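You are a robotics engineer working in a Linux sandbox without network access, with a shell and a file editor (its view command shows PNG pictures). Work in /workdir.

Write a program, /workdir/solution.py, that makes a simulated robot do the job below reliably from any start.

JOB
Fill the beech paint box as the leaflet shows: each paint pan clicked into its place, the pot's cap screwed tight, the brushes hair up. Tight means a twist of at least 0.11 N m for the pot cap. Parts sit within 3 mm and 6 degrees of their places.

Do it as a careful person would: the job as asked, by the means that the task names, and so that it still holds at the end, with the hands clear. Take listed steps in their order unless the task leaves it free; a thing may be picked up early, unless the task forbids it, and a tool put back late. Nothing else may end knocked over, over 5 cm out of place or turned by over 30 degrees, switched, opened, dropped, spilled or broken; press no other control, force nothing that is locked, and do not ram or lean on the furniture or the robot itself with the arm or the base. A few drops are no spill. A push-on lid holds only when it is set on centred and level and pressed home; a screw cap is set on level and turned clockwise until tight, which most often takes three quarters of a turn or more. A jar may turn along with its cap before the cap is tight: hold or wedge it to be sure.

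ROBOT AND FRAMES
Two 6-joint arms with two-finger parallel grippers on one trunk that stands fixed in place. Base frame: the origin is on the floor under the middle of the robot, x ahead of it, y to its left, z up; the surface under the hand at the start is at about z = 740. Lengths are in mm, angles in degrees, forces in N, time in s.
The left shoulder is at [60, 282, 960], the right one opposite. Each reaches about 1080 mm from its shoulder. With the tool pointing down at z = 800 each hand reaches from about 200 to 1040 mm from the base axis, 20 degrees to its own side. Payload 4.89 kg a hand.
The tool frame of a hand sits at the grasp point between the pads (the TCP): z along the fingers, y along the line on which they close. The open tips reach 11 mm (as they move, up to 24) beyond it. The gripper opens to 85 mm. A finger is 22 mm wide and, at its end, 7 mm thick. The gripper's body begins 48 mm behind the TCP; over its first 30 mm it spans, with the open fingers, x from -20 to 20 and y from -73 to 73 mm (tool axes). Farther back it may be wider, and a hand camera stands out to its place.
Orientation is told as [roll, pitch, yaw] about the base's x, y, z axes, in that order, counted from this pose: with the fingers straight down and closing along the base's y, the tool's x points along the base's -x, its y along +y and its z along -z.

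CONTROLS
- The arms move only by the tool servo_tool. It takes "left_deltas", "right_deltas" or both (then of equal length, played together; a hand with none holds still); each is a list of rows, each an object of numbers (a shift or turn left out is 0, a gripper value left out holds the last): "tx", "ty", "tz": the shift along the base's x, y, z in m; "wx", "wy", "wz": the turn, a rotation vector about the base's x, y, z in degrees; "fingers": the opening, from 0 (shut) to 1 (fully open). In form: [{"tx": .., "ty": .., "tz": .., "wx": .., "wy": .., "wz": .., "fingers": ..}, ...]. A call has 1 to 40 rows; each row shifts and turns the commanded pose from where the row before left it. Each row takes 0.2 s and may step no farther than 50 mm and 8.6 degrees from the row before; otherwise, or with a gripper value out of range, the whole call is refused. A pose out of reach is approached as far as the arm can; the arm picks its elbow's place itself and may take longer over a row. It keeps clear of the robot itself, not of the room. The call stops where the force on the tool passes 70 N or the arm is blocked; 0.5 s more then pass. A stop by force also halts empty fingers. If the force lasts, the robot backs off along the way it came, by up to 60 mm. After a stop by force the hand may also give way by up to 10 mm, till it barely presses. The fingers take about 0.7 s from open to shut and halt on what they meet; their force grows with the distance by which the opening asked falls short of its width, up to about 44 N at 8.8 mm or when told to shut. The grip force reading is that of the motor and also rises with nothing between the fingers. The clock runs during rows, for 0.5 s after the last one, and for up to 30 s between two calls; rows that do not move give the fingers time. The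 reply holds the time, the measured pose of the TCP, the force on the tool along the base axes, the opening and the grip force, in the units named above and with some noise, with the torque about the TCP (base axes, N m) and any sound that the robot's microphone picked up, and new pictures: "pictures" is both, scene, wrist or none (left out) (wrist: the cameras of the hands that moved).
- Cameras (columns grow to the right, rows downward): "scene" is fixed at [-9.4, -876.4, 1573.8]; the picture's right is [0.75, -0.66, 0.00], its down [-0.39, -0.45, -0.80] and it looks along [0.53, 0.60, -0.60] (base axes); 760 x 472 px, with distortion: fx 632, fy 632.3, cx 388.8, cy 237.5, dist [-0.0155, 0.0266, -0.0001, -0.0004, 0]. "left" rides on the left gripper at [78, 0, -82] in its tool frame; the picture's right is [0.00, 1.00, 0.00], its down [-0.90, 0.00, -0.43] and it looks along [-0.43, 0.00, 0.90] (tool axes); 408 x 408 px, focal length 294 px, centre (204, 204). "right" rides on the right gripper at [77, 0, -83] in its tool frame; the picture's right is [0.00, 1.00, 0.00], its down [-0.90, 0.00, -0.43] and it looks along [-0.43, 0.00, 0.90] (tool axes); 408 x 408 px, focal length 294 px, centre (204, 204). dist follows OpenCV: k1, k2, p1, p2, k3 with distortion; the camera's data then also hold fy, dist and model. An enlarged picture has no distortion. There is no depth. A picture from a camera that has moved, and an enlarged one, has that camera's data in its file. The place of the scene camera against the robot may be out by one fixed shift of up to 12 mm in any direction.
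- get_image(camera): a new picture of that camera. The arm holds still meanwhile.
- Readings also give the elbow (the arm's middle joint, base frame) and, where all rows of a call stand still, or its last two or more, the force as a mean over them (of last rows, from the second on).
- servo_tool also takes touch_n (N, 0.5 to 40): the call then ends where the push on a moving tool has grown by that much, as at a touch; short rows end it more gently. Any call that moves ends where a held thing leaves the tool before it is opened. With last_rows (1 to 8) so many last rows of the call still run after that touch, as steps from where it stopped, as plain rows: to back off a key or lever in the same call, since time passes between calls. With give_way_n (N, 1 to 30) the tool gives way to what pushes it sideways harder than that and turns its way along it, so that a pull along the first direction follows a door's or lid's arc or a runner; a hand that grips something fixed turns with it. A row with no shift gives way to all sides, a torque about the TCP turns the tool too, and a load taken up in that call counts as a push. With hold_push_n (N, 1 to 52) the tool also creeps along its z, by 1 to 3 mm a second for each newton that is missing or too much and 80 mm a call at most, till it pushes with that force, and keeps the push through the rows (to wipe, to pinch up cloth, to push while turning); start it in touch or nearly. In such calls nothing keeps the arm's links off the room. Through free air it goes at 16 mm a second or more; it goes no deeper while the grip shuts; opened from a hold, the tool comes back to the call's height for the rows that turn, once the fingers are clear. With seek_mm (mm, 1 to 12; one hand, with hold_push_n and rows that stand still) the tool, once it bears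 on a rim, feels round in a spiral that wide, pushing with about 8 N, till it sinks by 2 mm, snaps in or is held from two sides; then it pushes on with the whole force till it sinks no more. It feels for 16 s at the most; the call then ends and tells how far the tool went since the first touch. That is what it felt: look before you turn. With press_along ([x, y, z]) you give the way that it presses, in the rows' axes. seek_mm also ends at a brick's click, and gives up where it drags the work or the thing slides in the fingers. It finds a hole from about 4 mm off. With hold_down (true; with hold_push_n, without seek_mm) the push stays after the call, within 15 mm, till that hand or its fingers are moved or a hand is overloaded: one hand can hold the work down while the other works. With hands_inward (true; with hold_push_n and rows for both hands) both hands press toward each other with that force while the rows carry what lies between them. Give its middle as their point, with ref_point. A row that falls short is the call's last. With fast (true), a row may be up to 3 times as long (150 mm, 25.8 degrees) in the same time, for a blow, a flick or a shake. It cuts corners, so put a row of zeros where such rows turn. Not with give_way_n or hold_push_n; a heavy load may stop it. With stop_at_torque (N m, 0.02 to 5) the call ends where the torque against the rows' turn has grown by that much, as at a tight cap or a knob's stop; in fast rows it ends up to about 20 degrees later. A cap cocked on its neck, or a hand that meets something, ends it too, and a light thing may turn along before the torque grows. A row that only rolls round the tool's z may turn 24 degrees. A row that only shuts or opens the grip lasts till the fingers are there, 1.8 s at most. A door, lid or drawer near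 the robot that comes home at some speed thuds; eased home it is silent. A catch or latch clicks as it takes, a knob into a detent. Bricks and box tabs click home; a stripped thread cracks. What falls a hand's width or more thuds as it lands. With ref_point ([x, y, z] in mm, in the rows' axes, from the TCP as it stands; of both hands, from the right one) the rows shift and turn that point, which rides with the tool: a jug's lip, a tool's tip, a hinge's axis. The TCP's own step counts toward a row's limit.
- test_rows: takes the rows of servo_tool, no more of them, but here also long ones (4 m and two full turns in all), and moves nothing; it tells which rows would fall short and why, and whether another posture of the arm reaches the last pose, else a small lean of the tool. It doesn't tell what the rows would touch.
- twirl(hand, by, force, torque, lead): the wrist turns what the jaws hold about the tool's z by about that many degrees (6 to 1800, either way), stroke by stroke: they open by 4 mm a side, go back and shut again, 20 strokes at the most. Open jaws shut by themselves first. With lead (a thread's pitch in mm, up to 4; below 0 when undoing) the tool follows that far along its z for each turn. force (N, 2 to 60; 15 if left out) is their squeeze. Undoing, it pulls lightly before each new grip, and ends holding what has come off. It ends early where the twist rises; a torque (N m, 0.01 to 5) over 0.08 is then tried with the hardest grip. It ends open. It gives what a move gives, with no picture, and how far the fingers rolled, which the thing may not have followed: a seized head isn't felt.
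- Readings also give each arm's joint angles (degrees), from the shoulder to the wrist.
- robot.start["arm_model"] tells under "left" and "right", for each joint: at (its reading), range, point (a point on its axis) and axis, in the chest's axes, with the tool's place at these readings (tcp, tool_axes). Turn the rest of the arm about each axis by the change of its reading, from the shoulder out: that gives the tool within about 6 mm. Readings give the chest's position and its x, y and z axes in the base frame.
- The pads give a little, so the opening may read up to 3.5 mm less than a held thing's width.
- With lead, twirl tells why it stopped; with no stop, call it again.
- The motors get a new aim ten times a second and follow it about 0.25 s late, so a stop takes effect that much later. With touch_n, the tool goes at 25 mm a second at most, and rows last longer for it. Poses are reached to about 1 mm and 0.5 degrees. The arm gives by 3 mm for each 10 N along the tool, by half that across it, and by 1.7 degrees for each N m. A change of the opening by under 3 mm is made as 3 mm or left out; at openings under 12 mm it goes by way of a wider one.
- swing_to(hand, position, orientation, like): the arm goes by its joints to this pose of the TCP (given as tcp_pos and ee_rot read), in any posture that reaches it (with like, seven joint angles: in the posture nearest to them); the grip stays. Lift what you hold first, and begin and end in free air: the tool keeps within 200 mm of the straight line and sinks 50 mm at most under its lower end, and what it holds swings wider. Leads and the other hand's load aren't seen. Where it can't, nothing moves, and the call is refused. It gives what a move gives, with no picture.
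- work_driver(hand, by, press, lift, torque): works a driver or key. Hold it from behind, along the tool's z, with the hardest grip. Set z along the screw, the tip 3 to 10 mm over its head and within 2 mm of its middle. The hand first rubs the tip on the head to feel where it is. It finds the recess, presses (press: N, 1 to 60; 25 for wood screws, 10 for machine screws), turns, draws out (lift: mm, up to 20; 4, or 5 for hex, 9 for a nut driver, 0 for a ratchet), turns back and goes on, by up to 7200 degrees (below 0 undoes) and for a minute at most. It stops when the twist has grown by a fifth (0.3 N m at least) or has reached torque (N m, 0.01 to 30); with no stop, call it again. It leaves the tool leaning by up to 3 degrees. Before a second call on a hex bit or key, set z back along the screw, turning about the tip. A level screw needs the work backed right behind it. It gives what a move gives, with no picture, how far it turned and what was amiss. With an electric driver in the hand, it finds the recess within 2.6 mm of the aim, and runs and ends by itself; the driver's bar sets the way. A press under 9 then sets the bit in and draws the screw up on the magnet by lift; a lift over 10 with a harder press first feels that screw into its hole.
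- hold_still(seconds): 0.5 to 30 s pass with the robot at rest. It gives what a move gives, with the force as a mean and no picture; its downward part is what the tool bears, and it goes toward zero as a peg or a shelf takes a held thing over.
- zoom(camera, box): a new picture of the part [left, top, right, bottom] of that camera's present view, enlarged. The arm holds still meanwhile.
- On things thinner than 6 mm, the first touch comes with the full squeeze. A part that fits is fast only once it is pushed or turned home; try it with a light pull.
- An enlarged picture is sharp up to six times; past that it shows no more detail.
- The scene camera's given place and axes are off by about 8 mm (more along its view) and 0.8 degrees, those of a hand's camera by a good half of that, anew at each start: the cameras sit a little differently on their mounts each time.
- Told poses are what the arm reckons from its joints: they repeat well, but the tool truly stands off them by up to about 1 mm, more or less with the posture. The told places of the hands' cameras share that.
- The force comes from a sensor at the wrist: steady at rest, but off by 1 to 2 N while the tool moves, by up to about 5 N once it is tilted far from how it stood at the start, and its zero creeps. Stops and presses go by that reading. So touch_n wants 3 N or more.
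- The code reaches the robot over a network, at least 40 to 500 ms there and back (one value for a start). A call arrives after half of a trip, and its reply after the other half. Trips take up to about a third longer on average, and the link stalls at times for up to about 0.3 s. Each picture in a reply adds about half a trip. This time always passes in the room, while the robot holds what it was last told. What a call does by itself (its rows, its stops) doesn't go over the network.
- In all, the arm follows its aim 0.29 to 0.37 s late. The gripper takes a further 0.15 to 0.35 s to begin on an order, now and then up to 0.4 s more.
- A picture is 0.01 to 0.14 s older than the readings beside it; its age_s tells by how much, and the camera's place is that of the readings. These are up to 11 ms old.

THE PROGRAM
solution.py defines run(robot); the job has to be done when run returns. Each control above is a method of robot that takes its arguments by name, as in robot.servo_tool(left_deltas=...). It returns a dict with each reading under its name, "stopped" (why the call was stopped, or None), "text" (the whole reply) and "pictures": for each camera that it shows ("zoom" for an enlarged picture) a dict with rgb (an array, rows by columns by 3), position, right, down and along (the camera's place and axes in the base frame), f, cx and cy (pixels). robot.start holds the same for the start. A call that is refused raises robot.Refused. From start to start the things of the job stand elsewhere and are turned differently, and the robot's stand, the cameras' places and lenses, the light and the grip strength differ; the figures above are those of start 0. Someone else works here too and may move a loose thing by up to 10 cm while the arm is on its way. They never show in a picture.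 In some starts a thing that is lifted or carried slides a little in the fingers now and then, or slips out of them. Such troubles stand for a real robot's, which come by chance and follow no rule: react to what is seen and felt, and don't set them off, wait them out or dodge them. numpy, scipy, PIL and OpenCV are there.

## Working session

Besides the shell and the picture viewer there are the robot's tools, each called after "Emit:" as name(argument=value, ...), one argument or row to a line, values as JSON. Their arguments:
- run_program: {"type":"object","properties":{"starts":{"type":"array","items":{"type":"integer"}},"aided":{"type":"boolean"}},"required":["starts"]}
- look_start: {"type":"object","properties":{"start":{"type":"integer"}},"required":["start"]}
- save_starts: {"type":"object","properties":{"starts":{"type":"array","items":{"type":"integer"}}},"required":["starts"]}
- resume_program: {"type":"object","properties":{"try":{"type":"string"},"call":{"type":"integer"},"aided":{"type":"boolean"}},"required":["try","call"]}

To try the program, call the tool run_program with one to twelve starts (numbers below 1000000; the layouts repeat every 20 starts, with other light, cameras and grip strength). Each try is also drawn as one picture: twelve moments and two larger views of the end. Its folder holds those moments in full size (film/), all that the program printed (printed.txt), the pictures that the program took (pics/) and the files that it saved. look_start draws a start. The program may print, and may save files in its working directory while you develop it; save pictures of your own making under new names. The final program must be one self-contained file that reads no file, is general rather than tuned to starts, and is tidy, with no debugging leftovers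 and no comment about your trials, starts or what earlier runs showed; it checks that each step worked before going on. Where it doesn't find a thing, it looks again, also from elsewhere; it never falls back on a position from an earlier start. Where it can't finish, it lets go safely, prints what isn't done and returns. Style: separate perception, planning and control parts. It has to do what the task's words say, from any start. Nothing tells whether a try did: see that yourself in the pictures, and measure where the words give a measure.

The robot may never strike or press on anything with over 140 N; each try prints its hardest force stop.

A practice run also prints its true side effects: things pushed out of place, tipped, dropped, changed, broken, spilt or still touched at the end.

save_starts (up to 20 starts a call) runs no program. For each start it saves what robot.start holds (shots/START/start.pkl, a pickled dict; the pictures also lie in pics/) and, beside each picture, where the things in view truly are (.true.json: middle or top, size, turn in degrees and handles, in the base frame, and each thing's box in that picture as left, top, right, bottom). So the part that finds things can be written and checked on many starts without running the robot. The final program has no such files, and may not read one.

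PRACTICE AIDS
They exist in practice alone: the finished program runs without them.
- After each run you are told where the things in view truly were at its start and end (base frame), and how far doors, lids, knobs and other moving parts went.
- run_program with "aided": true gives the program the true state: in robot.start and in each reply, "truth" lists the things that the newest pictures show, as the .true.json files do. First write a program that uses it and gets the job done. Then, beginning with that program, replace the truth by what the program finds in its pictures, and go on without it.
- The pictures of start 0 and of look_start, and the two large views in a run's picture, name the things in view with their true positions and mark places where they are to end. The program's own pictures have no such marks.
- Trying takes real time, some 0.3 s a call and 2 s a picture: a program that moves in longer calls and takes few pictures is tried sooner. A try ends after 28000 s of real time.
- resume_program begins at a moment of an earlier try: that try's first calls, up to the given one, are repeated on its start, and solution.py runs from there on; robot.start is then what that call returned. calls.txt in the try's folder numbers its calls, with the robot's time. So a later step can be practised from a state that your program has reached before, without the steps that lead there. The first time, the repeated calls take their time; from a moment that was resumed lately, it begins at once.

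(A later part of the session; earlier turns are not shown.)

```bash
cd /workdir; cat dev/p0*.py dev/p1*.py
```

```text
"""Fill the beech paint box as its leaflet shows.

The file has four parts: geometry (frames, solids, the known shapes of the things),
perception (pictures to poses), planning (poses to safe arm motions) and control
(the robot calls, and the job itself).  Lengths are in mm and angles in degrees.
"""
from copy import copy
from dataclasses import dataclass, field, replace
from functools import cached_property, lru_cache, partial
from itertools import chain, combinations, product
from operator import attrgetter, itemgetter

import cv2
import numpy as np
from numpy.lib.stride_tricks import sliding_window_view
from scipy.optimize import least_squares, linear_sum_assignment
from scipy.spatial import ConvexHull
from scipy.spatial.transform import Rotation, Slerp

# ======================================================================================
# Geometry
# ======================================================================================

X, Y, Z = np.eye(3)
FINGERS_DOWN = np.diag([-1.0, 1.0, -1.0])
first = itemgetter(0)


def rot(vector):
    """The rotation matrix of a rotation vector in degrees."""
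    return cv2.Rodrigues(np.radians(np.asarray(vector, float)))[0]


def rotvec(matrix):
    """The rotation vector, in degrees, of a rotation matrix or a pose."""
    return Rotation.from_matrix(matrix[:3, :3]).as_rotvec(degrees=True)


def frame(position=(0, 0, 0), rotation=np.eye(3)):
    pose = np.eye(4)
    pose[:3, :3], pose[:3, 3] = rotation, position
    return pose


def level(position, yaw=0.0):
    return frame(position, rot(Z * yaw))


def turned(vector):
    return frame(rotation=rot(vector))


def shifted(pose, by):
    """The pose moved along the base's axes."""
    return frame(by) @ pose


def swivelled(pose, pivot, turn):
    """The pose turned about a point, by a rotation vector along the base's axes."""
    return frame(pivot, rot(turn)) @ shifted(pose, -pivot)


def inverse(pose):
    return frame(-pose[:3, :3].T @ pose[:3, 3], pose[:3, :3].T)


def apply(pose, points):
    return np.asarray(points, float) @ pose[:3, :3].T + pose[:3, 3]


def norm(vectors):
    return np.linalg.norm(vectors, axis=-1)


def unit(vectors):
    return vectors / (norm(vectors)[..., None] + 1e-12)


def yaw_of(pose):
    return np.degrees(np.arctan2(pose[1, 0], pose[0, 0]))


def angle_between(a, b):
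    return np.degrees(np.arccos(np.clip(unit(a) @ unit(b), -1, 1)))


def apart(a, b):
    """The level distance between two poses."""
    return norm(a[:2, 3] - b[:2, 3])


def alike(a, b, distance, angle):
    """Whether two poses differ by less than that."""
    return norm(a[:3, 3] - b[:3, 3]) < distance and norm(rotvec(a @ inverse(b))) < angle


def turn_between(a, b):
    """The least turn that takes one direction to another."""
    return unit(np.cross(a, b)) * angle_between(a, b)


def tilt_of(pose):
    return angle_between(pose[:3, 2], Z)


def upward(pose):
    """The axis of a pose's own frame that points up most."""
    axis = np.argmax(abs(pose[2, :3]))
    return np.eye(3)[axis] * np.sign(pose[2, axis])


def block(x, y, z):
    """The corners of a block with these spans."""
    return np.array(list(product(x, y, z)), float)


def rectangle(x, y, z):
    return block(x, y, [z])[[0, 2, 3, 1]]


def circle(radius, z, centre=(0, 0), count=40):
    angles = np.linspace(0, 2 * np.pi, count, endpoint=False)
    return np.c_[radius * np.cos(angles), radius * np.sin(angles), 0 * angles] + [*centre, z]


def lathe(*profile, count=40):
    """The corners of a round solid, from (radius, z) pairs."""
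    return np.vstack([circle(radius, z, count=count) for radius, z in profile])


class Solid:
    """A convex solid, with the edges that a camera can see on it.

    Its outline always counts as an edge; its sharp edges count if it has creases.
    Marks are closed lines on its top or bottom, like the rim of a pocket.
    """

    def __init__(self, corners, marks=(), creases=False, rounding=0.0, step=2.0):
        self.corners = np.asarray(corners, float)
        self.marks, self.creases, self.rounding, self.step = marks, creases, rounding, step
        self.planes = np.unique(ConvexHull(self.corners).equations.round(4), axis=0)
        self.centre = (self.corners.min(0) + self.corners.max(0)) / 2
        self.radius = norm(self.corners - self.centre).max()

    def distance(self, points):
        """How far the points lie outside at least; below zero they are inside."""
        return (points @ self.planes[:, :3].T + self.planes[:, 3]).max(-1)

    def hides(self, eye, points, margin):
        """Which points the solid, grown by the margin, hides from the eye."""
        hidden = np.zeros(len(points), bool)
        rays = points - eye
        near = norm(np.cross(unit(rays), self.centre - eye)) < self.radius + 2 * abs(margin)
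        rate = rays[near] @ self.planes[:, :3].T + 1e-9
        reach = (margin - self.planes[:, :3] @ eye - self.planes[:, 3]) / rate
        enters = np.where(rate < 0, reach, 0).max(1)
        leaves = np.where(rate > 0, reach, 1).min(1)
        hidden[near] = enters < np.minimum(leaves, 1)
        return hidden

    @cached_property
    def edges(self):
        """Rows of point, direction, the two faces' normals, length and whether it is sharp."""
        corners = self.corners
        if self.rounding:
            ball = unit(block(*[range(-2, 3)] * 3))
            inner = corners - self.rounding * np.sign(corners - self.centre)
            corners = (inner[:, None] + self.rounding * ball).reshape(-1, 3)
        hull, lines = ConvexHull(corners), []
        normals = hull.equations[:, :3]
        for face, neighbours in enumerate(hull.neighbors):
            for opposite, other in enumerate(neighbours):
                cosine = normals[face] @ normals[other]
                if other > face and cosine < 0.9999:
                    a, b = corners[np.delete(hull.simplices[face], opposite)]
                    lines.append((a, b, normals[face], normals[other],
                                  self.creases and cosine < 0.5))
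        for mark in self.marks:
            normal = Z * np.sign(mark[0, 2] - self.centre[2])
            lines += [(a, b, normal, normal, True) for a, b in zip(mark, np.roll(mark, 1, 0))]
        rows = []
        for a, b, face, other, sharp in lines:
            count = int(np.ceil(norm(b - a) / self.step))
            rows += [[*(a + (b - a) * (i + 0.5) / count), *unit(b - a), *face, *other,
                      norm(b - a) / count, sharp] for i in range(count)]
        return np.array(rows)


@dataclass(eq=False)
class Shape:
    """Solids in a frame whose origin lies under the middle of the upright thing."""
    kind: str
    solids: list
    period: float = 360     # it looks the same when turned by this about its z; 0 if round
    face: np.ndarray = None  # points that show its colour
    grasp: np.ndarray = None  # where it is taken, if not by its middle

    @cached_property
    def corners(self):
        return np.vstack([solid.corners for solid in self.solids])

    @cached_property
    def centre(self):
        return (self.corners.min(0) + self.corners.max(0)) / 2

    @cached_property
    def size(self):
        return np.ptp(self.corners, axis=0)

    @cached_property
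    def radius(self):
        return norm(self.corners - self.centre).max()

    @property
    def slender(self):
        return bool(self.size[2] > 5 * self.size[0])

    def middle(self, pose):
        return apply(pose, self.centre)

    def lowest(self, pose):
        return apply(pose, self.corners)[:, 2].min()

    def lowered(self, pose, height):
        """The pose moved up or down until its lowest point is at this height."""
        return shifted(pose, Z * (height - self.lowest(pose)))

    def bottom(self, up):
        """How far its lowest point lies along this direction of its own frame."""
        return (self.corners @ up).min()

    def resting(self, up, position, yaw):
        """Its pose on a level surface, with this direction of its own frame up."""
        tip_over = np.cross(up, Z) if abs(up[2]) < 0.5 else X
        pose = level(position, yaw) @ turned(tip_over * angle_between(up, Z))
        return pose @ frame(-self.centre + up * (self.centre @ up - self.bottom(up)))

    def settled(self, pose):
        """The pose with a round thing's x turned up, and made level if it nearly is."""
        if not self.period:
            pose = pose @ turned(Z * np.degrees(np.arctan2(pose[2, 1], pose[2, 0])))
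        up = pose[:3, :3] @ upward(pose)
        if np.radians(angle_between(up, Z)) * self.radius < 1.2:
            pose = swivelled(pose, self.middle(pose), turn_between(up, Z))
        return pose


def both(half):
    return -half, half


def patch(x, y, z):
    return block(np.linspace(*x, 7), np.linspace(*y, 7), [z])


def brush_shape(kind, tip):
    handle = Solid(lathe((2.8, 0), (4.2, 3), (4.35, 50), (3.9, 87.5), count=24))
    ferrule = Solid(lathe((3.7, 87.5), (3.35, 110), count=16))
    hair = Solid(lathe((3.35, 110), (4.05, 115.3), *tip, count=12))
    face = lathe(*[(1.0, z) for z in range(10, 85, 4)], count=3)
    return Shape(kind, [handle, ferrule, hair], 0, face, Z * 52)


def easel(front, half_width):
    foot = block((front, 520), both(half_width), [0])
    return Solid(np.vstack([foot, block((front + 135, 520), both(half_width), [265])]), step=20)


BOARD_TOP = 20.0
BOX = Shape("paint box", [
    Solid(block(both(125), both(76.5), (0, BOARD_TOP)), creases=True, step=3, marks=[
        rectangle((-25.94, 17.74), (48.75, 68.32), BOARD_TOP),
        rectangle((64.23, 101.76), (15.81, 53.24), BOARD_TOP),
        circle(24.88, BOARD_TOP, (83.02, -35.57))]),
    Solid(block((-114.0, 25.25), (-7.83, 28.89), (BOARD_TOP, 24))),
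    Solid(block((-114.0, 25.25), (-62.87, -26.23), (BOARD_TOP, 24))),
    Solid(block((-120.93, -42.32), (46.71, 72.34), (BOARD_TOP, 46)), creases=True, marks=[
        circle(5.24, 46, (x, 59.64), 24) for x in (-103.16, -60.16)])])
PAN = Shape("pan", [Solid(block(both(9.4), both(14.95), (0.1, 9.9)), creases=True, step=1.2,
                          marks=[rectangle(both(7.95), both(13.5), 10)])],
            180, patch(both(5), both(10), 10))
ERASER = Shape("eraser", [Solid(block(both(21), both(9), (0, 16)), rounding=2)],
               180, patch(both(17), both(6), 16))
DISH = Shape("dish", [Solid(lathe((24, 0), (24, 17), count=60), creases=True, marks=[
    circle(21, 17, count=60)])], 0, circle(22.5, 17))
POT = Shape("pot", [Solid(block(both(18), both(18), (0, 35)), rounding=2),
                    Solid(lathe((13.5, 35), (13.5, 44)), creases=True, marks=[circle(10.4, 44)])],
            90, circle(12, 44), Z * 22)
CAP = Shape("cap", [Solid(lathe((17.1, 0), (17.1, 12.8), (16.1, 14)), creases=True, marks=[
    circle(16.7, 13.5), circle(14.6, 0)])], 0, patch(both(9), both(9), 14))
RED_BRUSH = brush_shape("red brush", [(2.6, 124.2), (0.4, 131)])
GREEN_BRUSH = brush_shape("green brush", [(3.7, 128.2)])
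LEAFLET = Shape("leaflet", [easel(0, 212), easel(225, 330)])
BRUSH_REST = Shape("brush rest", [Solid(block((x - 5.5, x + 5.5), both(22), (0, 20)))
                                  for x in (25, 80)])
BRUSH_HEIGHT = 16.0
RESTING_UPS = {PAN: (Z, -Z, X, Y), ERASER: (Z, X), DISH: (Z, -Z, X), POT: (Z, -Z, X),
               CAP: (Z, -Z, X), RED_BRUSH: (X,), GREEN_BRUSH: (X,)}
TRUNK = Shape("trunk", [Solid(lathe((130, 0), (130, 1500), count=12))])
OPEN = 85.0


def tip_reach(gap):
    """How far the finger tips reach beyond the TCP."""
    return np.interp(gap, [0, 8, 17, 30, 38.4, 47.2, 59.2, OPEN],
                     [23.9, 24.2, 24.1, 23.6, 22.6, 21.5, 19.2, 10.8])


@lru_cache(None)
def hand_shape(gap):
    """What a hand's camera sees of it, in the tool frame; the finger tips come first."""
    inner, tip = gap / 2, tip_reach(gap)
    finger = [(11, (inner, inner + 7.5), (tip - 37.5, tip)),
              (7, (inner, inner + 13.5), (tip - 40, tip - 6.5)),
              (14, (inner, inner + 32), (tip - 58, tip - 40)),
              (18, (min(inner, 10), max(inner + 33, 65)), (-92, tip - 50))]
    blocks = [block(both(x), side * np.array(y), z) for x, y, z in finger for side in (1, -1)]
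    palm = block(both(20), both(42), (-95, -47))
    return Shape("hand", [Solid(corners) for corners in blocks + [palm]])


WRIST = [block((-54, -30), both(16), (-123, -79)), block((45, 101), both(16), (-123, -79))]


PAN_SHELL = (-0.05, 0.0, 0.1)


@dataclass(eq=False)
class Thing:
    name: str
    shape: Shape
    tint: tuple             # greenness, warmth and brightness against the table
    home: np.ndarray        # its pose in the frame of the box, or of its base
    depth: float            # how far above its home it meets the rim of its seat
    proud: float = 0.0      # how far above its home it stands until it is clicked or screwed in
    base: "Thing" = None    # the thing that it goes on
    pose: np.ndarray = None
    lost: bool = True       # its pose, if any, is only where it was last
    fast: bool = False      # clicked in or screwed tight
    done: bool = False

    @property
    def entered(self):
        """Under this height above its home it is inside its seat."""
        return (self.proud + self.depth) / 2 + 1


def things_in_order():
    """The leaflet's parts in the order of its steps."""
    paints = {"yellow": (0.47, 1.42, -0.22), "orange": (-0.04, 1.34, -0.38),
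              "red": (-0.64, 1.09, -0.62), "pink": (-0.52, 0.33, -0.02),
              "purple": (-0.60, -0.32, -0.47), "blue": (-0.31, -0.99, -0.55),
              "teal": (0.35, -0.97, -0.38), "green": (0.53, 0.0, -0.64),
              "beige": (0.05, 0.63, -0.07), "brown": (-0.16, 0.61, -0.71),
              "grey": (-0.07, -0.11, -0.20), "black": (-0.07, -0.03, -0.95)}
    slots = [(-44.38 + 22.8 * (k - 2.5), y, 21) for y in (10.53, -44.55) for k in range(6)]
    pans = [Thing(name + " pan", PAN, tint, frame(slot), 3, 1.7)
            for (name, tint), slot in zip(paints.items(), slots)]
    pot = Thing("pot", POT, (-0.04, -0.11, 0.24), frame((83.0, 34.52, 8)), 12)
    return pans + [
        Thing("eraser", ERASER, (-0.29, 0.38, -0.03), frame((-4.1, 58.53, 15)), 5),
        Thing("dish", DISH, (-0.05, 0.01, 0.21), frame((83.02, -35.57, 15)), 5),
        pot,
        Thing("cap", CAP, (-0.04, -0.68, -0.21), frame(35 * Z), 9, 5, pot),
        Thing("red brush", RED_BRUSH, (-0.55, 0.9, -0.65), frame((-103.16, 59.64, 24)), 22),
        Thing("green brush", GREEN_BRUSH, (0.35, -0.35, -0.7), frame((-60.16, 59.64, 24)), 22)]


@dataclass
class World:
    """What is known to stand on the table."""
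    things: list
    table: float = 740.0
    box: np.ndarray = None
    box_doubt: float = 0.0      # how far the box may have been moved since it was seen
    leaflet: np.ndarray = None
    brush_rests: dict = field(default_factory=dict)

    def move_box(self, pose):
        for thing in self.things:
            if thing.done:
                thing.pose = pose @ inverse(self.box) @ thing.pose
        self.box, self.box_doubt = pose, 0.0

    def record(self, thing, pose):
        """Notes where a thing lies; a brush that lies high and level has its rest under it."""
        thing.pose, thing.lost = pose, False
        if thing.shape.slender and abs(pose[2, 2]) < 0.06 \
                and abs(pose[2, 3] - self.table - BRUSH_HEIGHT) < 4:
            self.brush_rests[thing.name] = level(
                (*pose[:2, 3], self.table), np.degrees(np.arctan2(pose[1, 2], pose[0, 2])))

    def home(self, thing, like=None):
        """The thing's place, turned about its z as like the given pose as may be."""
        home = (thing.base.pose if thing.base else self.box) @ thing.home
        if like is None:
            return home
        yaw, period = yaw_of(inverse(home) @ like), thing.shape.period
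        return home @ turned(Z * (period * round(yaw / period) if period else yaw))

    def off_home(self, thing, pose):
        """How far aside from its place the thing's middle is, how far above, how far turned."""
        miss = inverse(self.home(thing, pose)) @ pose
        shift = thing.shape.middle(miss) - thing.shape.centre
        return norm(shift[:2]), shift[2], norm(rotvec(miss))

    def on_seat(self, thing, pose):
        """Whether this pose is the thing's place, but for the last press or turn."""
        aside, above, turn = self.off_home(thing, pose)
        return aside < 2.4 and turn < 6 and above < (thing.entered if thing.proud else 3)

    def at_home(self, thing, pose):
        """Whether this pose is the thing's place, all the way down."""
        return self.on_seat(thing, pose) and not (thing.proud and self.off_home(thing, pose)[1] > 1.2)

    def near_home(self, thing):
        return self.off_home(thing, thing.pose)[0] < 30

    def in_hole(self, thing, pose):
        """Whether this is the pose of a brush with its foot in its hole, upright or not."""
        foot = inverse(self.home(thing)) @ pose
        return thing.shape.slender and norm(foot[:3, 3]) < 4 and tilt_of(foot) < 10

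    def stances(self, thing):
        """The poses that a thing may have in its place; a brush has room to lean."""
        home, leans = self.home(thing, thing.pose), [0 * Z]
        if thing.shape.slender:
            leans += [*circle(2.8, 0, count=8), *circle(4.6, 0, count=14)]
        return [swivelled(home, apply(home, 10 * Z), lean) for lean in leans]

    def parts(self, *without):
        return [(thing.shape, thing.pose, 1.0) for thing in self.things
                if thing.pose is not None and thing not in without]

    def fixtures(self):
        bodies = [(BOX, self.box, 0.0), (LEAFLET, self.leaflet, 8.0)]
        bodies += [(BRUSH_REST, pose, 0.5) for pose in self.brush_rests.values()]
        return [body for body in bodies if body[1] is not None]

    def known_bodies(self):
        """What explains a patch in a picture."""
        lost = [thing for thing in self.things if thing.lost]
        return [(shape, pose, 5.0) for shape, pose, _ in self.parts(*lost) + self.fixtures()]

    def obstacles(self, *without):
        return self.parts(*without) + self.fixtures() + [(TRUNK, frame(), 0.0)]

    def screens(self, thing):
        """What may hide the thing from a camera."""
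        return self.parts(thing) + [(BOX, self.box, -0.5)]

    def distances(self, points, bodies, limit=30.0):
        """How far each point lies from the table and the bodies, up to the limit."""
        least = np.minimum(points[:, 2] - self.table, limit)
        for shape, pose, margin in bodies:
            near = norm(points - shape.middle(pose)) < shape.radius + margin + least
            if near.any():
                local = apply(inverse(pose), points[near])
                for solid in shape.solids:
                    least[near] = np.minimum(least[near], solid.distance(local) - margin)
        return least

    def room(self, points, margins, bodies):
        """By how much, up to 30, the points keep more than their margins from everything."""
        return (self.distances(points, bodies, margins + 30) - margins).min()
```

```bash
cd /workdir; cat dev/p2*.py
```

```text
# ======================================================================================
# Perception
# ======================================================================================

def camera_pose(data):
    axes = np.array([data["right"], data["down"], data["along"]]).T
    return frame(data["position"], Rotation.from_matrix(axes).as_matrix())


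@dataclass
class Eye:
    """A hand camera: its told place on the tool, and how it truly differs from that."""
    mount: np.ndarray
    error: np.ndarray = field(default_factory=frame)
    scale: float = 1.0
    doubt: float = 8.0      # how far off the hand may seem in its pictures
    middle: float = 0.0     # where along the tool's y it sees the middle between the fingers
    table_tint: np.ndarray = None


class Picture:
    def __init__(self, data, eye, gap):
        self.rgb = np.asarray(data["rgb"], np.float32)
        self.eye, self.gap, self.told = eye, gap, camera_pose(data)
        self.told_focus, self.centre = data["f"], np.array([data["cx"], data["cy"]]) - 0.5
        self.tool = self.told @ inverse(eye.mount)
        self.size = np.array(self.rgb.shape[1::-1])
        self.blurs = {}

    @property
    def pose(self):
        return self.told @ self.eye.error

    @property
    def focus(self):
        return self.told_focus * self.eye.scale

    @property
    def hand(self):
        """The hand in view; what lies between its fingers is left free."""
        return hand_shape(round(self.gap + 4.5)), self.tool, self.eye.doubt

    def seen_from(self, tool, gap):
        """The same camera at another pose of the tool, to tell what would be in view."""
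        view = copy(self)
        view.tool, view.told, view.gap = tool, tool @ self.eye.mount, gap
        return view

    def project(self, points):
        local = apply(inverse(self.pose), points)
        return local[..., :2] / np.maximum(local[..., 2:], 1) * self.focus + self.centre

    def rays(self, pixels):
        across = (np.asarray(pixels, float) - self.centre) / self.focus
        return np.concatenate([across, np.ones_like(across[..., :1])], -1) @ self.pose[:3, :3].T

    def ground(self, pixels, height):
        """The points at this height that the pixels show."""
        rays, eye = self.rays(pixels), self.pose[:3, 3]
        return eye + rays * (height - eye[2]) / np.minimum(rays[..., 2:], -1e-3)

    def density(self, point):
        """Pixels for each mm at this point."""
        return self.focus / apply(inverse(self.pose), point)[..., 2]

    def contains(self, pixels, border=0):
        return ((pixels >= border) & (pixels <= self.size - 1 - border)).all(-1)

    def blurred(self, sigma):
        octave = round(2 * np.log2(max(sigma, 0.7)))
        if octave not in self.blurs:
            self.blurs[octave] = cv2.GaussianBlur(self.rgb, (0, 0), 2 ** (octave / 2))
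        return self.blurs[octave]

    def covered(self, bodies):
        """The mask of the pixels that these (shape, pose, margin) may cover."""
        mask = np.zeros(self.rgb.shape[:2], np.uint8)
        for shape, pose, margin in bodies:
            for solid in shape.solids:
                grown = solid.corners + margin * np.sign(solid.corners - solid.centre)
                points = apply(pose, grown)
                if apply(inverse(self.pose), points)[:, 2].max() > 40:
                    outline = cv2.convexHull(self.project(points).round().astype(np.int32))
                    cv2.fillConvexPoly(mask, outline, 1)
        return mask > 0


def sample(image, pixels):
    pixels = np.asarray(pixels, np.float32)
    return cv2.remap(image, pixels[..., 0], pixels[..., 1], cv2.INTER_LINEAR,
                     borderMode=cv2.BORDER_REPLICATE)


# ---- Fitting a known shape to the edges in pictures ------------------------------------

def hidden(camera, points, bodies):
    """Which points the bodies, each (shape, pose, margin), hide from a camera at that place."""
    result = np.zeros(len(points), bool)
    for shape, pose, margin in bodies:
        back = inverse(pose)
        eye, local = apply(back, camera), apply(back, points)
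        if norm(np.cross(unit(local - eye), shape.centre - eye)).min(initial=1e9) \
                < shape.radius + 2 * margin:
            for solid in shape.solids:
                result |= solid.hides(eye, local, margin)
    return result


def visible_edges(picture, shape, pose, bodies=()):
    """The shape's edge points in view: in its own frame, with their pixels, normals, lengths."""
    eye, parts = apply(inverse(pose), picture.pose[:3, 3]), []
    for solid in shape.solids:
        edges = solid.edges
        rays = eye - edges[:, :3]
        facing = [(rays * edges[:, k:k + 3]).sum(1) > 0 for k in (6, 9)]
        edges = edges[(facing[0] != facing[1]) | (facing[0] & (edges[:, 13] > 0))]
        for other in shape.solids:
            if other is not solid:
                edges = edges[~other.hides(eye, edges[:, :3], -0.1)]
        parts.append(edges)
    edges = np.vstack(parts)
    edges = edges[picture.contains(picture.project(apply(pose, edges[:, :3])), 4)]
    edges = edges[~hidden(picture.pose[:3, 3], apply(pose, edges[:, :3]), bodies)]
    points = apply(pose, edges[:, :3])
    pixels = picture.project(points)
    along = picture.project(points + 0.1 * edges[:, 3:6] @ pose[:3, :3].T) - pixels
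    lengths = edges[:, 12] * norm(along) / (0.1 * picture.density(points))
    return edges[:, :3], pixels, unit(along)[:, ::-1] * [1, -1], lengths


@dataclass
class Matches:
    """Edge points of a shape, and the lines in a picture on which they were found."""
    picture: Picture
    points: np.ndarray
    pixels: np.ndarray
    normals: np.ndarray
    weights: np.ndarray
    length: float

    def misses(self, pose):
        """How far, in mm, the points lie from their lines."""
        points = apply(pose, self.points)
        offsets = ((self.picture.project(points) - self.pixels) * self.normals).sum(1)
        return offsets / self.picture.density(points)

    def slopes(self, pose, pivot):
        """How the misses change with a shift and with a turn about the pivot."""
        camera, points = self.picture.pose, apply(pose, self.points)
        local = apply(inverse(camera), points)
        depth = -(local[:, :2] * self.normals).sum(1) / local[:, 2]
        shift = np.c_[self.normals, depth] @ camera[:3, :3].T
        return np.c_[shift, np.radians(np.cross(points - pivot, shift))]


def match_edges(picture, shape, pose, radius, bodies):
    """Looks across each edge, up to the radius, for the clearest step in colour."""
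    points, pixels, normals, lengths = visible_edges(picture, shape, pose, bodies)
    if len(points) == 0:
        return Matches(picture, points, pixels, normals, lengths, 0.0)
    reach = max(2.5, radius * np.median(picture.density(apply(pose, points))))
    count = int(np.clip(reach / 0.6, 5, 12))
    spacing = reach / count
    offsets = np.arange(-count - 1, count + 2) * spacing
    line = pixels[:, None] + normals[:, None] * offsets[:, None]
    beside = (normals[:, ::-1] * [1, -1])[:, None] * max(1.2, spacing)
    image = picture.blurred(0.8 * spacing)
    profile = sum(sample(image, line + k * beside) for k in (-1, 0, 1)) / 3
    steps = norm(profile[:, 2:] - profile[:, :-2])
    peaks = (steps[:, 1:-1] >= steps[:, :-2]) & (steps[:, 1:-1] > steps[:, 2:])
    nearness = np.exp(-(offsets[2:-2] / reach) ** 2)
    best = (np.sqrt(steps[:, 1:-1]) * peaks * nearness).argmax(1)
    rows = np.arange(len(points))
    before, peak, after = (steps[rows, best + k] for k in range(3))
    found = offsets[best + 2] + spacing * np.clip(
        0.5 * (after - before) / np.maximum(2 * peak - before - after, 1e-6), -1, 1)
    contrast = peak / (profile[rows, best + 2].mean(1) + 25)
    weights = lengths * peaks[rows, best] * np.clip((contrast - 0.02) / 0.05, 0, 1)
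    return Matches(picture, points, pixels + normals * found[:, None], normals, weights,
                   lengths.sum())


@dataclass
class Fit:
    pose: np.ndarray
    matches: list
    tolerance: float

    @property
    def length(self):
        """The length of the edges in view."""
        return sum(each.length for each in self.matches)

    @property
    def support(self):
        """The share of the edges in view that the pictures bear out within the tolerance."""
        return sum(each.weights @ (abs(each.misses(self.pose)) < self.tolerance)
                   for each in self.matches) / (self.length + 10)


def fit(pictures, shape, pose, radii, spread, bodies=(), prior=None, axes=np.eye(3)):
    """Fits a pose to the pictures' edges.

    The spread tells how far it may lie from the prior: three shifts and three turns,
    along the given axes.
    """
    prior = pose if prior is None else prior
    stiffness = np.kron(np.eye(2), axes.T) / np.array(spread)[:, None]
    matches = []
    for radius in radii:
        matches = [match_edges(picture, shape, pose, radius, [picture.hand, *bodies])
                   for picture in pictures]
        weights = np.concatenate([each.weights for each in matches])
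        for tolerance in (0.6 * radius, 0.3 * radius, 0.2 * radius):
            pivot = shape.middle(pose)
            misses = np.concatenate([each.misses(pose) for each in matches])
            slopes = np.vstack([each.slopes(pose, pivot) for each in matches])
            trust = weights / (1 + (misses / tolerance) ** 2) ** 2 / (0.7 * radius) ** 2
            drift = np.r_[pivot - shape.middle(prior), rotvec(pose @ inverse(prior))]
            step = -np.linalg.solve(
                slopes.T @ (slopes * trust[:, None]) + stiffness.T @ stiffness,
                slopes.T @ (misses * trust) + stiffness.T @ stiffness @ drift)
            pose = shifted(swivelled(pose, pivot, step[3:]), step[:3])
    return Fit(pose, matches, 0.6 * radii[-1])


class Clues:
    """Maps of a picture over which a shape can be slid by up to the reach.

    The first twelve show edges, by their direction; the given layers follow them.
    """

    def __init__(self, picture, point, cell, reach, layers=()):
        self.picture = picture
        self.scale = min(1.0, 1 / (cell * picture.density(point)))
        self.span = int(np.ceil(reach * picture.density(point) * self.scale))
        image = np.log(self.shrunk(picture.blurred(0.6 / self.scale)) + 20)
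        dx, dy = (cv2.Sobel(image, cv2.CV_32F, k, 1 - k, scale=0.25) for k in (1, 0))
        across = np.array([norm(dx * np.cos(angle) + dy * np.sin(angle))
                           for angle in np.arange(12) * np.pi / 12])
        edges = np.maximum(across - 1.5 * np.roll(across, 6, 0), 0)
        maps = np.float32([*(edges / (edges + 0.12)), *map(self.shrunk, layers)])
        maps = np.pad(maps, [(0, 0)] + [(self.span + 1, self.span + 1)] * 2)
        self.windows = sliding_window_view(maps, (2 * self.span + 1,) * 2, (1, 2))

    def shrunk(self, image):
        return cv2.resize(image, None, fx=self.scale, fy=self.scale)

    def sums(self, layers, pixels, weights):
        """For each shift, the weighted sum of what the layers show at the shifted pixels."""
        columns, rows = ((pixels + 0.5) * self.scale + 0.5).round().astype(int).T
        return np.tensordot(np.float32(weights), self.windows[layers, rows, columns], 1)

    def edge_scores(self, shape, pose, bodies=()):
        _, pixels, normals, lengths = visible_edges(self.picture, shape, pose, bodies)
        bins = np.round(np.arctan2(normals[:, 1], normals[:, 0]) * 12 / np.pi).astype(int) % 12
        return self.sums(bins, pixels, lengths / (lengths.sum() + 10))

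    def layer_scores(self, layer, points):
        pixels = self.picture.project(points)
        pixels = pixels[self.picture.contains(pixels, 4)]
        return self.sums(12 + layer, pixels, np.full(len(pixels), 1 / len(points)))

    def shifts(self, point, places):
        """The rows and columns of the scores that take the point to these places."""
        moves = (self.picture.project(places) - self.picture.project(point)) * self.scale
        return tuple(np.clip(moves.round().astype(int) + self.span, 0, 2 * self.span).T[::-1])


def search(picture, shape, poses, reach, cell, bodies=()):
    """The score and the pose whose edges fit best when shifted across the view."""
    clues = Clues(picture, shape.middle(poses[0]), cell, reach)
    scores, pose = max(((clues.edge_scores(shape, pose, [picture.hand, *bodies]), pose)
                        for pose in poses), key=lambda option: option[0].max())
    shift = np.array(np.unravel_index(scores.argmax(), scores.shape))[::-1] - clues.span
    shift = shift / clues.scale / picture.density(shape.middle(pose))
    return scores.max(), shifted(pose, picture.pose[:3, :2] @ shift)


def finger_middle(pictures):
    """Where along the tool's y the pictures show the middle between the open fingers."""
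    shifts, sides = [], []
    for picture in pictures:
        tool, tips = picture.tool, Shape("tips", hand_shape(round(picture.gap)).solids[:2])
        matches = match_edges(picture, tips, tool, 2.5, [])
        slopes = matches.slopes(tool, tool[:3, 3])[:, :3] @ tool[:3, 1]
        inner = (abs(slopes) > 0.8) & (abs(matches.points[:, 1]) < picture.gap / 2 + 3) \
            & (matches.weights > 0)
        shifts.extend(-matches.misses(tool)[inner] / slopes[inner])
        sides.extend(matches.points[inner, 1] > 0)
    return np.mean([np.median(np.compress(np.equal(sides, side), shifts)) for side in (0, 1)])


def agreed_matches(result):
    """The fit's matches, without those that it doesn't bear out."""
    return [replace(each, weights=each.weights * (abs(each.misses(result.pose)) < 0.3))
            for each in result.matches]


def calibrate(eye, views, box, height_doubt):
    """Finds the camera's true mounting and focus from views of the box, each a list of matches.

    The arm stands a little off its told pose in each view.  Returns the box's pose, and by
    how many times the usual amount the views disagree.
    """
    spread = np.r_[5, 5, 5, 1, 1, 1, 0.7, 30, 30, height_doubt, 0.15, 0.15, 10,
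                   np.tile([0.5, 0.5, 0.5, 0.1, 0.1, 0.1], len(views))]

    def misses(values):
        eye.error, eye.scale = frame(values[:3], rot(values[3:6])), 1 + values[6] / 100
        result = [values / spread]
        for view, slack in zip(views, values[13:].reshape(-1, 6)):
            tool = view[0].picture.tool
            pose = (tool @ frame(slack[:3], rot(slack[3:])) @ inverse(tool)
                    @ box @ frame(values[7:10], rot(values[10:13])))
            result += [each.misses(pose) * np.sqrt(each.weights) / 1.5 for each in view]
        return np.concatenate(result)

    values = least_squares(misses, np.zeros(len(spread))).x
    disagreement = abs(misses(values)[13:len(spread)]).max()
    return box @ frame(values[7:10], rot(values[10:13])), disagreement
```

```bash
cd /workdir; cat dev/p3*.py
```

```text
# ---- Colours -----------------------------------------------------------------------------

def tints(picture):
    """Greenness, warmth and brightness; shadows change only the last."""
    red, green, blue = np.moveaxis(np.log(picture.blurred(1.2) + 6), -1, 0)
    return np.stack([green - (red + blue) / 2, red - blue, (red + green + blue) / 3], -1)


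def tint_near(tint, guess, within):
    """The middle of the lit tints that lie this near to the guess; the guess, if they are few."""
    near = (abs(tint[..., :2] - guess[:2]) < within).all(-1) & (tint[..., 2] > np.log(55))
    return np.median(tint[near], axis=0) if near.mean() > 0.08 else guess


def table_tint(pictures):
    """The tint that prevails in one camera's views of the whole table."""
    tint = np.vstack([tints(picture)[~picture.covered([picture.hand])] for picture in pictures])
    guess = np.zeros(3)
    for within in (0.5, (0.03, 0.25), (0.02, 0.2), (0.02, 0.2)):
        guess = tint_near(tint, guess, within)
    return guess


@lru_cache(16)
def against_table(picture):
    tint = tints(picture)
    return np.float32(tint - tint_near(tint, picture.eye.table_tint, (0.02, 0.2)))


def bare_table(tint):
    return (abs(tint[..., 0]) < 0.03) & (abs(tint[..., 1]) < 0.2) & (tint[..., 2] > -1.2)


def bare_wood(tint):
    return (abs(tint[..., 0]) < 0.07) & (tint[..., 1] > 0.38) & (tint[..., 1] < 1.3)


def has_hue(seen, tint):
    seen, tint = seen[..., :2], np.array(tint[:2])
    return (unit(seen) @ unit(tint) > 0.94) & (norm(seen) > 0.45 * norm(tint))


def tints_at(picture, points):
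    return sample(against_table(picture), picture.project(points)[None])[0]


def colour_of(picture, shape, pose):
    """The tint of the shape's face, against the table right around it."""
    around = np.vstack([circle(shape.radius + extra, 0) for extra in (8, 14)])
    ring = tints_at(picture, around + shape.middle(pose))
    ring = ring[bare_table(ring)]
    table = np.median(ring, axis=0) if len(ring) > 8 else np.zeros(3)
    return np.median(tints_at(picture, apply(pose, shape.face)), axis=0) - table


def colour_gap(seen, tint, shading=0.22):
    """How unlike two tints are; strong colours vary more from camera to camera."""
    strength = norm(tint[:2])
    return norm((seen - np.array(tint)) / [0.04 + 0.09 * strength, 0.09 + 0.1 * strength, shading])


def likeness(seen, tint):
    """From 0 to 1, how well what is seen could be this tint, in light or shade."""
    return np.float32(1 / (1 + (colour_gap(seen, tint, 0.35) / 3) ** 4))


def coloured_points(picture, shape, pose):
    """Points that show the thing's colour, and whether that is the white of a pan's shell."""
    shell = shape is PAN and angle_between(pose[:3, 2], picture.pose[:3, 3] - pose[:3, 3]) > 70
    return apply(pose, shape.face - 5 * Z * shell), shell


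def has_its_colour(pictures, world, thing, pose):
    """Whether the thing's colour shows at this pose; in its place, only a pan's has to."""
    if thing.shape is not PAN and alike(pose, world.home(thing, pose), 8, 8):
        return True
    shares = []
    for picture in pictures:
        points, shell = coloured_points(picture, thing.shape, pose)
        shown = ~hidden(picture.pose[:3, 3], points, world.screens(thing))
        if shown.any():
            seen = tints_at(picture, points[shown])
            shares.append(likeness(seen, PAN_SHELL if shell else thing.tint).mean())
    return bool(shares) and np.median(shares) > 0.4


# ---- Finding the things as they were laid out --------------------------------------------

def match_from_above(pictures, probes, yaws, table, cell=4.0):
    """The score and the level pose at which most probes hit.

    A probe is a test on a picture's tints, points of one height that should pass it,
    and its weight.
    """
    xs, ys = np.arange(200, 1150, cell), np.arange(-750, 750, cell)
    views = [(picture, against_table(picture), ~picture.covered([picture.hand]))
             for picture in pictures]
    maps, pad = [], int(300 / cell)
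    for test, points, _ in probes:
        grid = np.stack(np.broadcast_arrays(xs[:, None], ys, table + points[0, 2]), -1)
        votes, seen = 0, 1e-3
        for picture, tint, clear in views:
            pixels = picture.project(grid)
            valid = picture.contains(pixels) * sample(np.float32(clear), pixels)
            votes = votes + valid * (2 * sample(np.float32(test(tint)), pixels) - 1)
            seen = seen + valid
        maps.append(np.pad(np.float32(votes / seen), pad))
    best = (-np.inf, None)
    for yaw in yaws:
        score = np.zeros((len(xs), len(ys)), np.float32)
        for votes, (_, points, weight) in zip(maps, probes):
            offsets = (points @ rot(Z * yaw).T / cell).round().astype(int) + pad
            score += sum(votes[i:i + len(xs), j:j + len(ys)] for i, j, _ in offsets) \
                * np.float32(weight / len(points))
        score = cv2.GaussianBlur(score, (0, 0), 1)
        if score.max() > best[0]:
            i, j = np.unravel_index(score.argmax(), score.shape)
            best = score.max(), level([xs[i], ys[j], table], yaw)
    return best


def find_box(pictures, table):
    along, across = np.linspace(-120, 120, 13), np.linspace(-71, 71, 7)
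    rim = np.vstack([block(along, both(71), [BOARD_TOP]), block(both(120), across, [BOARD_TOP]),
                     block((45, 115), across, [BOARD_TOP])])
    around = np.vstack([block(along, both(90), [10]), block(both(138), across, [10])])
    trays = block(np.linspace(-108, 19, 7), (-57, -32, -2, 23), [24])
    probes = [(bare_wood, rim, 0.5), (bare_table, around, 0.25),
              (lambda tint: ~bare_wood(tint) & ~bare_table(tint), trays, 0.25)]
    score, pose = match_from_above(pictures, probes, np.arange(0, 360, 5), table)
    log('find_box', round(score, 2), P6(pose))
    return pose if score > 0.45 else None


def find_leaflet(pictures, table):
    width = np.linspace(-195, 195, 14)
    probes = [(bare_table, block((-6, -14), width, [0]), 0.25),
              (bare_table, block([4], width, [6]), -0.25)]
    for rise in (20, 60, 100):
        probes.append((bare_table, block([rise * 0.51], (-204, -190, 190, 204), [rise]), -0.08))
        probes.append((bare_table, block([rise * 0.51], (-230, -216, 216, 230), [rise]), 0.08))
    score, pose = match_from_above(pictures, probes, np.arange(-40, 41, 1.5), table)
    log('find_leaflet', round(score, 2), P6(pose))
    return pose if score > 0.5 else None


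def strange_spots(picture, table, bodies):
    """The middles and sizes of the patches on the table that the bodies don't explain."""
    plain = bare_table(against_table(picture))
    known = picture.covered(bodies)
    hand = picture.covered([picture.hand])
    strange = np.uint8(~plain & ~known & ~hand)
    strange = cv2.morphologyEx(strange, cv2.MORPH_OPEN, np.ones((3, 3)))
    strange = cv2.morphologyEx(strange, cv2.MORPH_CLOSE, np.ones((3, 3)))
    cut_off = cv2.dilate(np.uint8(hand), np.ones((5, 5)), borderValue=1) > 0
    count, labels = cv2.connectedComponents(strange)
    for label in range(1, count):
        spot = labels == label
        points = picture.ground(np.argwhere(spot)[:, ::-1], table + 10)
        middle, radius = cv2.minEnclosingCircle(np.float32(points[:, :2]))
        if 9 < radius < 100 and not (spot & cut_off).any():
            yield np.array([*middle, table + 10]), 2 * radius


@dataclass
class Sighting:
    shape: Shape
    pose: np.ndarray
    quality: float
    tint: np.ndarray

    @property
    def body(self):
        """What it explains in a picture; a brush has its rest around it."""
        return self.shape, self.pose, 22.0 if self.shape.slender else 5.0


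def sighting(picture, shape, poses, reach, spread, bodies=(), cell=0.7):
    """Looks for the shape at the height of these poses, give or take the reach."""
    score, pose = search(picture, shape, poses, reach, cell, bodies)
    middle, height = shape.middle(pose), shape.middle(poses[0])[2]
    pose = shifted(pose, picture.ground(picture.project(middle), height) - middle)
    result = fit([picture], shape, pose, cell * np.array([2, 1.4, 1]), spread, bodies)
    return Sighting(shape, result.pose, (score + result.support) / 2,
                    colour_of(picture, shape, result.pose))


def recognise(picture, spot, shapes, table):
    """What may stand upright at the spot; the shape that fits best comes first."""
    found = []
    for shape in shapes:
        place = picture.ground(picture.project(spot), table + shape.centre[2])
        poses = [level((*place[:2], table), yaw) for yaw in range(0, shape.period or 1, 6)]
        found.append(sighting(picture, shape, poses, 13, (8, 8, 1, 0.3, 0.3, 8)))
    return sorted(found, key=lambda each: -each.quality)


def long_patches(picture, tint, height, bodies):
    """The middles and yaws of the patches of this tint that are shaped like a brush's handle."""
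    painted = has_hue(against_table(picture), tint) & ~picture.covered([picture.hand, *bodies])
    count, labels = cv2.connectedComponents(
        cv2.morphologyEx(np.uint8(painted), cv2.MORPH_CLOSE, np.ones((3, 3))))
    for label in range(1, count):
        points = picture.ground(np.argwhere(labels == label)[:, ::-1], height)
        if len(points) > 40:
            _, spread, axes = np.linalg.svd(points - points.mean(0), full_matrices=False)
            if 55 < np.ptp(points @ axes[0]) < 125 and spread[0] > 4 * spread[1]:
                yield points.mean(0), np.degrees(np.arctan2(axes[0, 1], axes[0, 0]))


def recognise_brush(picture, brush, middle, yaw):
    """The brush along this line; its coloured handle tells which way it points."""
    found = []
    for way in (0, 180):
        poses = [level(middle, yaw + way + turn) @ turned(Y * 90) @ frame(-44 * Z)
                 for turn in range(-8, 9, 2)]
        seen = sighting(picture, brush.shape, poses, 16, (8, 8, 1, 1, 1, 5))
        along = np.arange(2, 126, 2)
        painted = has_hue(tints_at(picture, apply(seen.pose, np.outer(along, Z))), brush.tint)
        found.append((seen.quality + (painted == (along < 88)).mean(), seen))
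    return max(found, key=first)[1]


def assign(sightings, things):
    """Pairs things with the sightings that have their shape and colour."""
    costs = np.full((len(things), len(sightings)), 4.0)
    for (i, thing), (j, seen) in product(enumerate(things), enumerate(sightings)):
        if seen.shape is thing.shape:
            costs[i, j] = min(colour_gap(seen.tint, thing.tint), 4)
    return [(things[i], sightings[j])
            for i, j in zip(*linear_sum_assignment(costs)) if costs[i, j] < 4]


# ---- Finding a thing that may lie anyhow, in pictures from several sides -----------------

def judge(pictures, world, thing, pose, radii, turn=8.0, par=0.5):
    """Fits the pose, and weighs the edges that speak for it against those that don't.

    In the weighing each picture may stand a little off, as the arm does.
    """
    shape, screens = thing.shape, world.screens(thing)
    pose = fit(pictures, shape, pose, radii, (4, 4, 4, turn, turn, turn), screens).pose
    views = [fit([picture], shape, pose, radii[-2:], (0.3, 0.3, 0.3, 0.1, 0.1, 0.1), screens)
             for picture in pictures]
    evidence = sum(view.length * (view.support - par) for view in views)
    if evidence > 0 and par == 0.5: log('  judge', thing.name, round(evidence), 'support', np.array([v.support for v in views]), 'length', round(sum(v.length for v in views)), thing.shape.middle(pose), 'up', pose[2, :3])
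    return evidence * has_its_colour(pictures, world, thing, pose), pose


class Locator:
    """Tries a thing in all the poses in which it may have come to rest."""

    def __init__(self, pictures, world, thing, middle, cell):
        self.pictures, self.world, self.thing, self.cell = pictures, world, thing, cell
        self.clues = [Clues(picture, middle, cell, 48, [
            likeness(against_table(picture), tint) for tint in (thing.tint, PAN_SHELL)])
            for picture in pictures]

    def placer(self, middle, reach, rise):
        """A function from a rotation to the score and pose of its best place near the middle."""
        world, shape = self.world, self.thing.shape
        across = np.arange(-reach, reach, self.cell)
        places = middle + np.stack(np.meshgrid(
            across, across, np.arange(-rise, rise, 1.5 * self.cell)), -1).reshape(-1, 3)
        clear = world.distances(places, world.parts(self.thing))
        places, clear = places[clear > 2], clear[clear > 2]
        clear = np.minimum(clear, world.distances(places, world.fixtures()))
        places, clear = places[clear > -1], clear[clear > -1]
        shifts = [clues.shifts(middle, places) for clues in self.clues]

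        def place(rotation):
            pose = frame(middle, rotation) @ frame(-shape.centre)
            under = middle[2] - shape.lowest(pose)
            scores = np.zeros(len(places), np.float32)
            for clues, shift in zip(self.clues, shifts):
                points, shell = coloured_points(clues.picture, shape, pose)
                scores += (clues.edge_scores(shape, pose)
                           + 0.4 * clues.layer_scores(int(shell), points))[shift]
            scores *= (places[:, 2] - under > world.table - 2) & (clear < under + 14)
            if not scores.any():
                return 0.0, pose
            return scores.max(), shifted(pose, places[scores.argmax()] - middle)

        return place

    def guesses(self, middle, reach):
        """The likeliest level poses within the reach."""
        shape, found = self.thing.shape, []
        step = min(8.0, np.degrees(4 / shape.radius))
        offsets = np.arange(-(reach // 50), reach // 50 + 1) * 50
        for tile in block(offsets, offsets, [0]):
            if norm(tile) <= reach + 10:
                place = self.placer(np.r_[(middle + tile)[:2], self.world.table + 28], 25, 26)
                for up in RESTING_UPS[shape]:
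                    yaws = np.arange(0, (shape.period or 1) if up[2] else 360, step)
                    found.append(max((place(shape.resting(up, (0, 0, 0), yaw)[:3, :3])
                                      for yaw in yaws), key=first))
        return [pose for _, pose in sorted(found, key=first)[-8:]]

    def tilted(self, pose):
        """The best pose near this one, however it may be propped up."""
        place = self.placer(self.thing.shape.middle(pose), 9, 12)
        for turns in (block(range(-36, 37, 12), range(-36, 37, 12), [0]),
                      block(*[(-6, 0, 6)] * 3), block(*[(-3, 0, 3)] * 3)):
            _, pose = max((place(rot(turn) @ pose[:3, :3]) for turn in turns), key=first)
        return pose


def locate(pictures, world, thing, middle, reach):
    """The thing's pose, if the pictures show it within the reach of the point; else None."""
    cell = max(0.7, 1.8 / pictures[0].density(middle))
    locator = Locator(pictures, world, thing, middle, cell)
    poses = locator.guesses(middle, reach)
    poses += [locator.tilted(pose) for pose in poses] + world.stances(thing)
    radii = cell * np.array([2.5, 1.7, 1.2, 0.8])
    evidence, pose = max((judge(pictures, world, thing, pose, radii) for pose in poses), key=first)
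    log('locate', thing.name, 'evidence', round(evidence), thing.shape.middle(pose), 'up', pose[2, :3])
    return thing.shape.settled(pose) if evidence > 35 else None


def pose_at_home(pictures, world, thing):
    """The pose at which the pictures show the thing at its place; None if they don't."""
    radii = (3, 2, 1.2, 0.8) if thing.shape.slender else (1.2, 0.9, 0.7)
    evidence, pose = max((judge(pictures, world, thing, pose, radii, 1.5, 0.4)
                          for pose in world.stances(thing)), key=first)
    log('at_home', thing.name, round(evidence), np.array(world.off_home(thing, pose)))
    return pose if evidence > 0 else None
```

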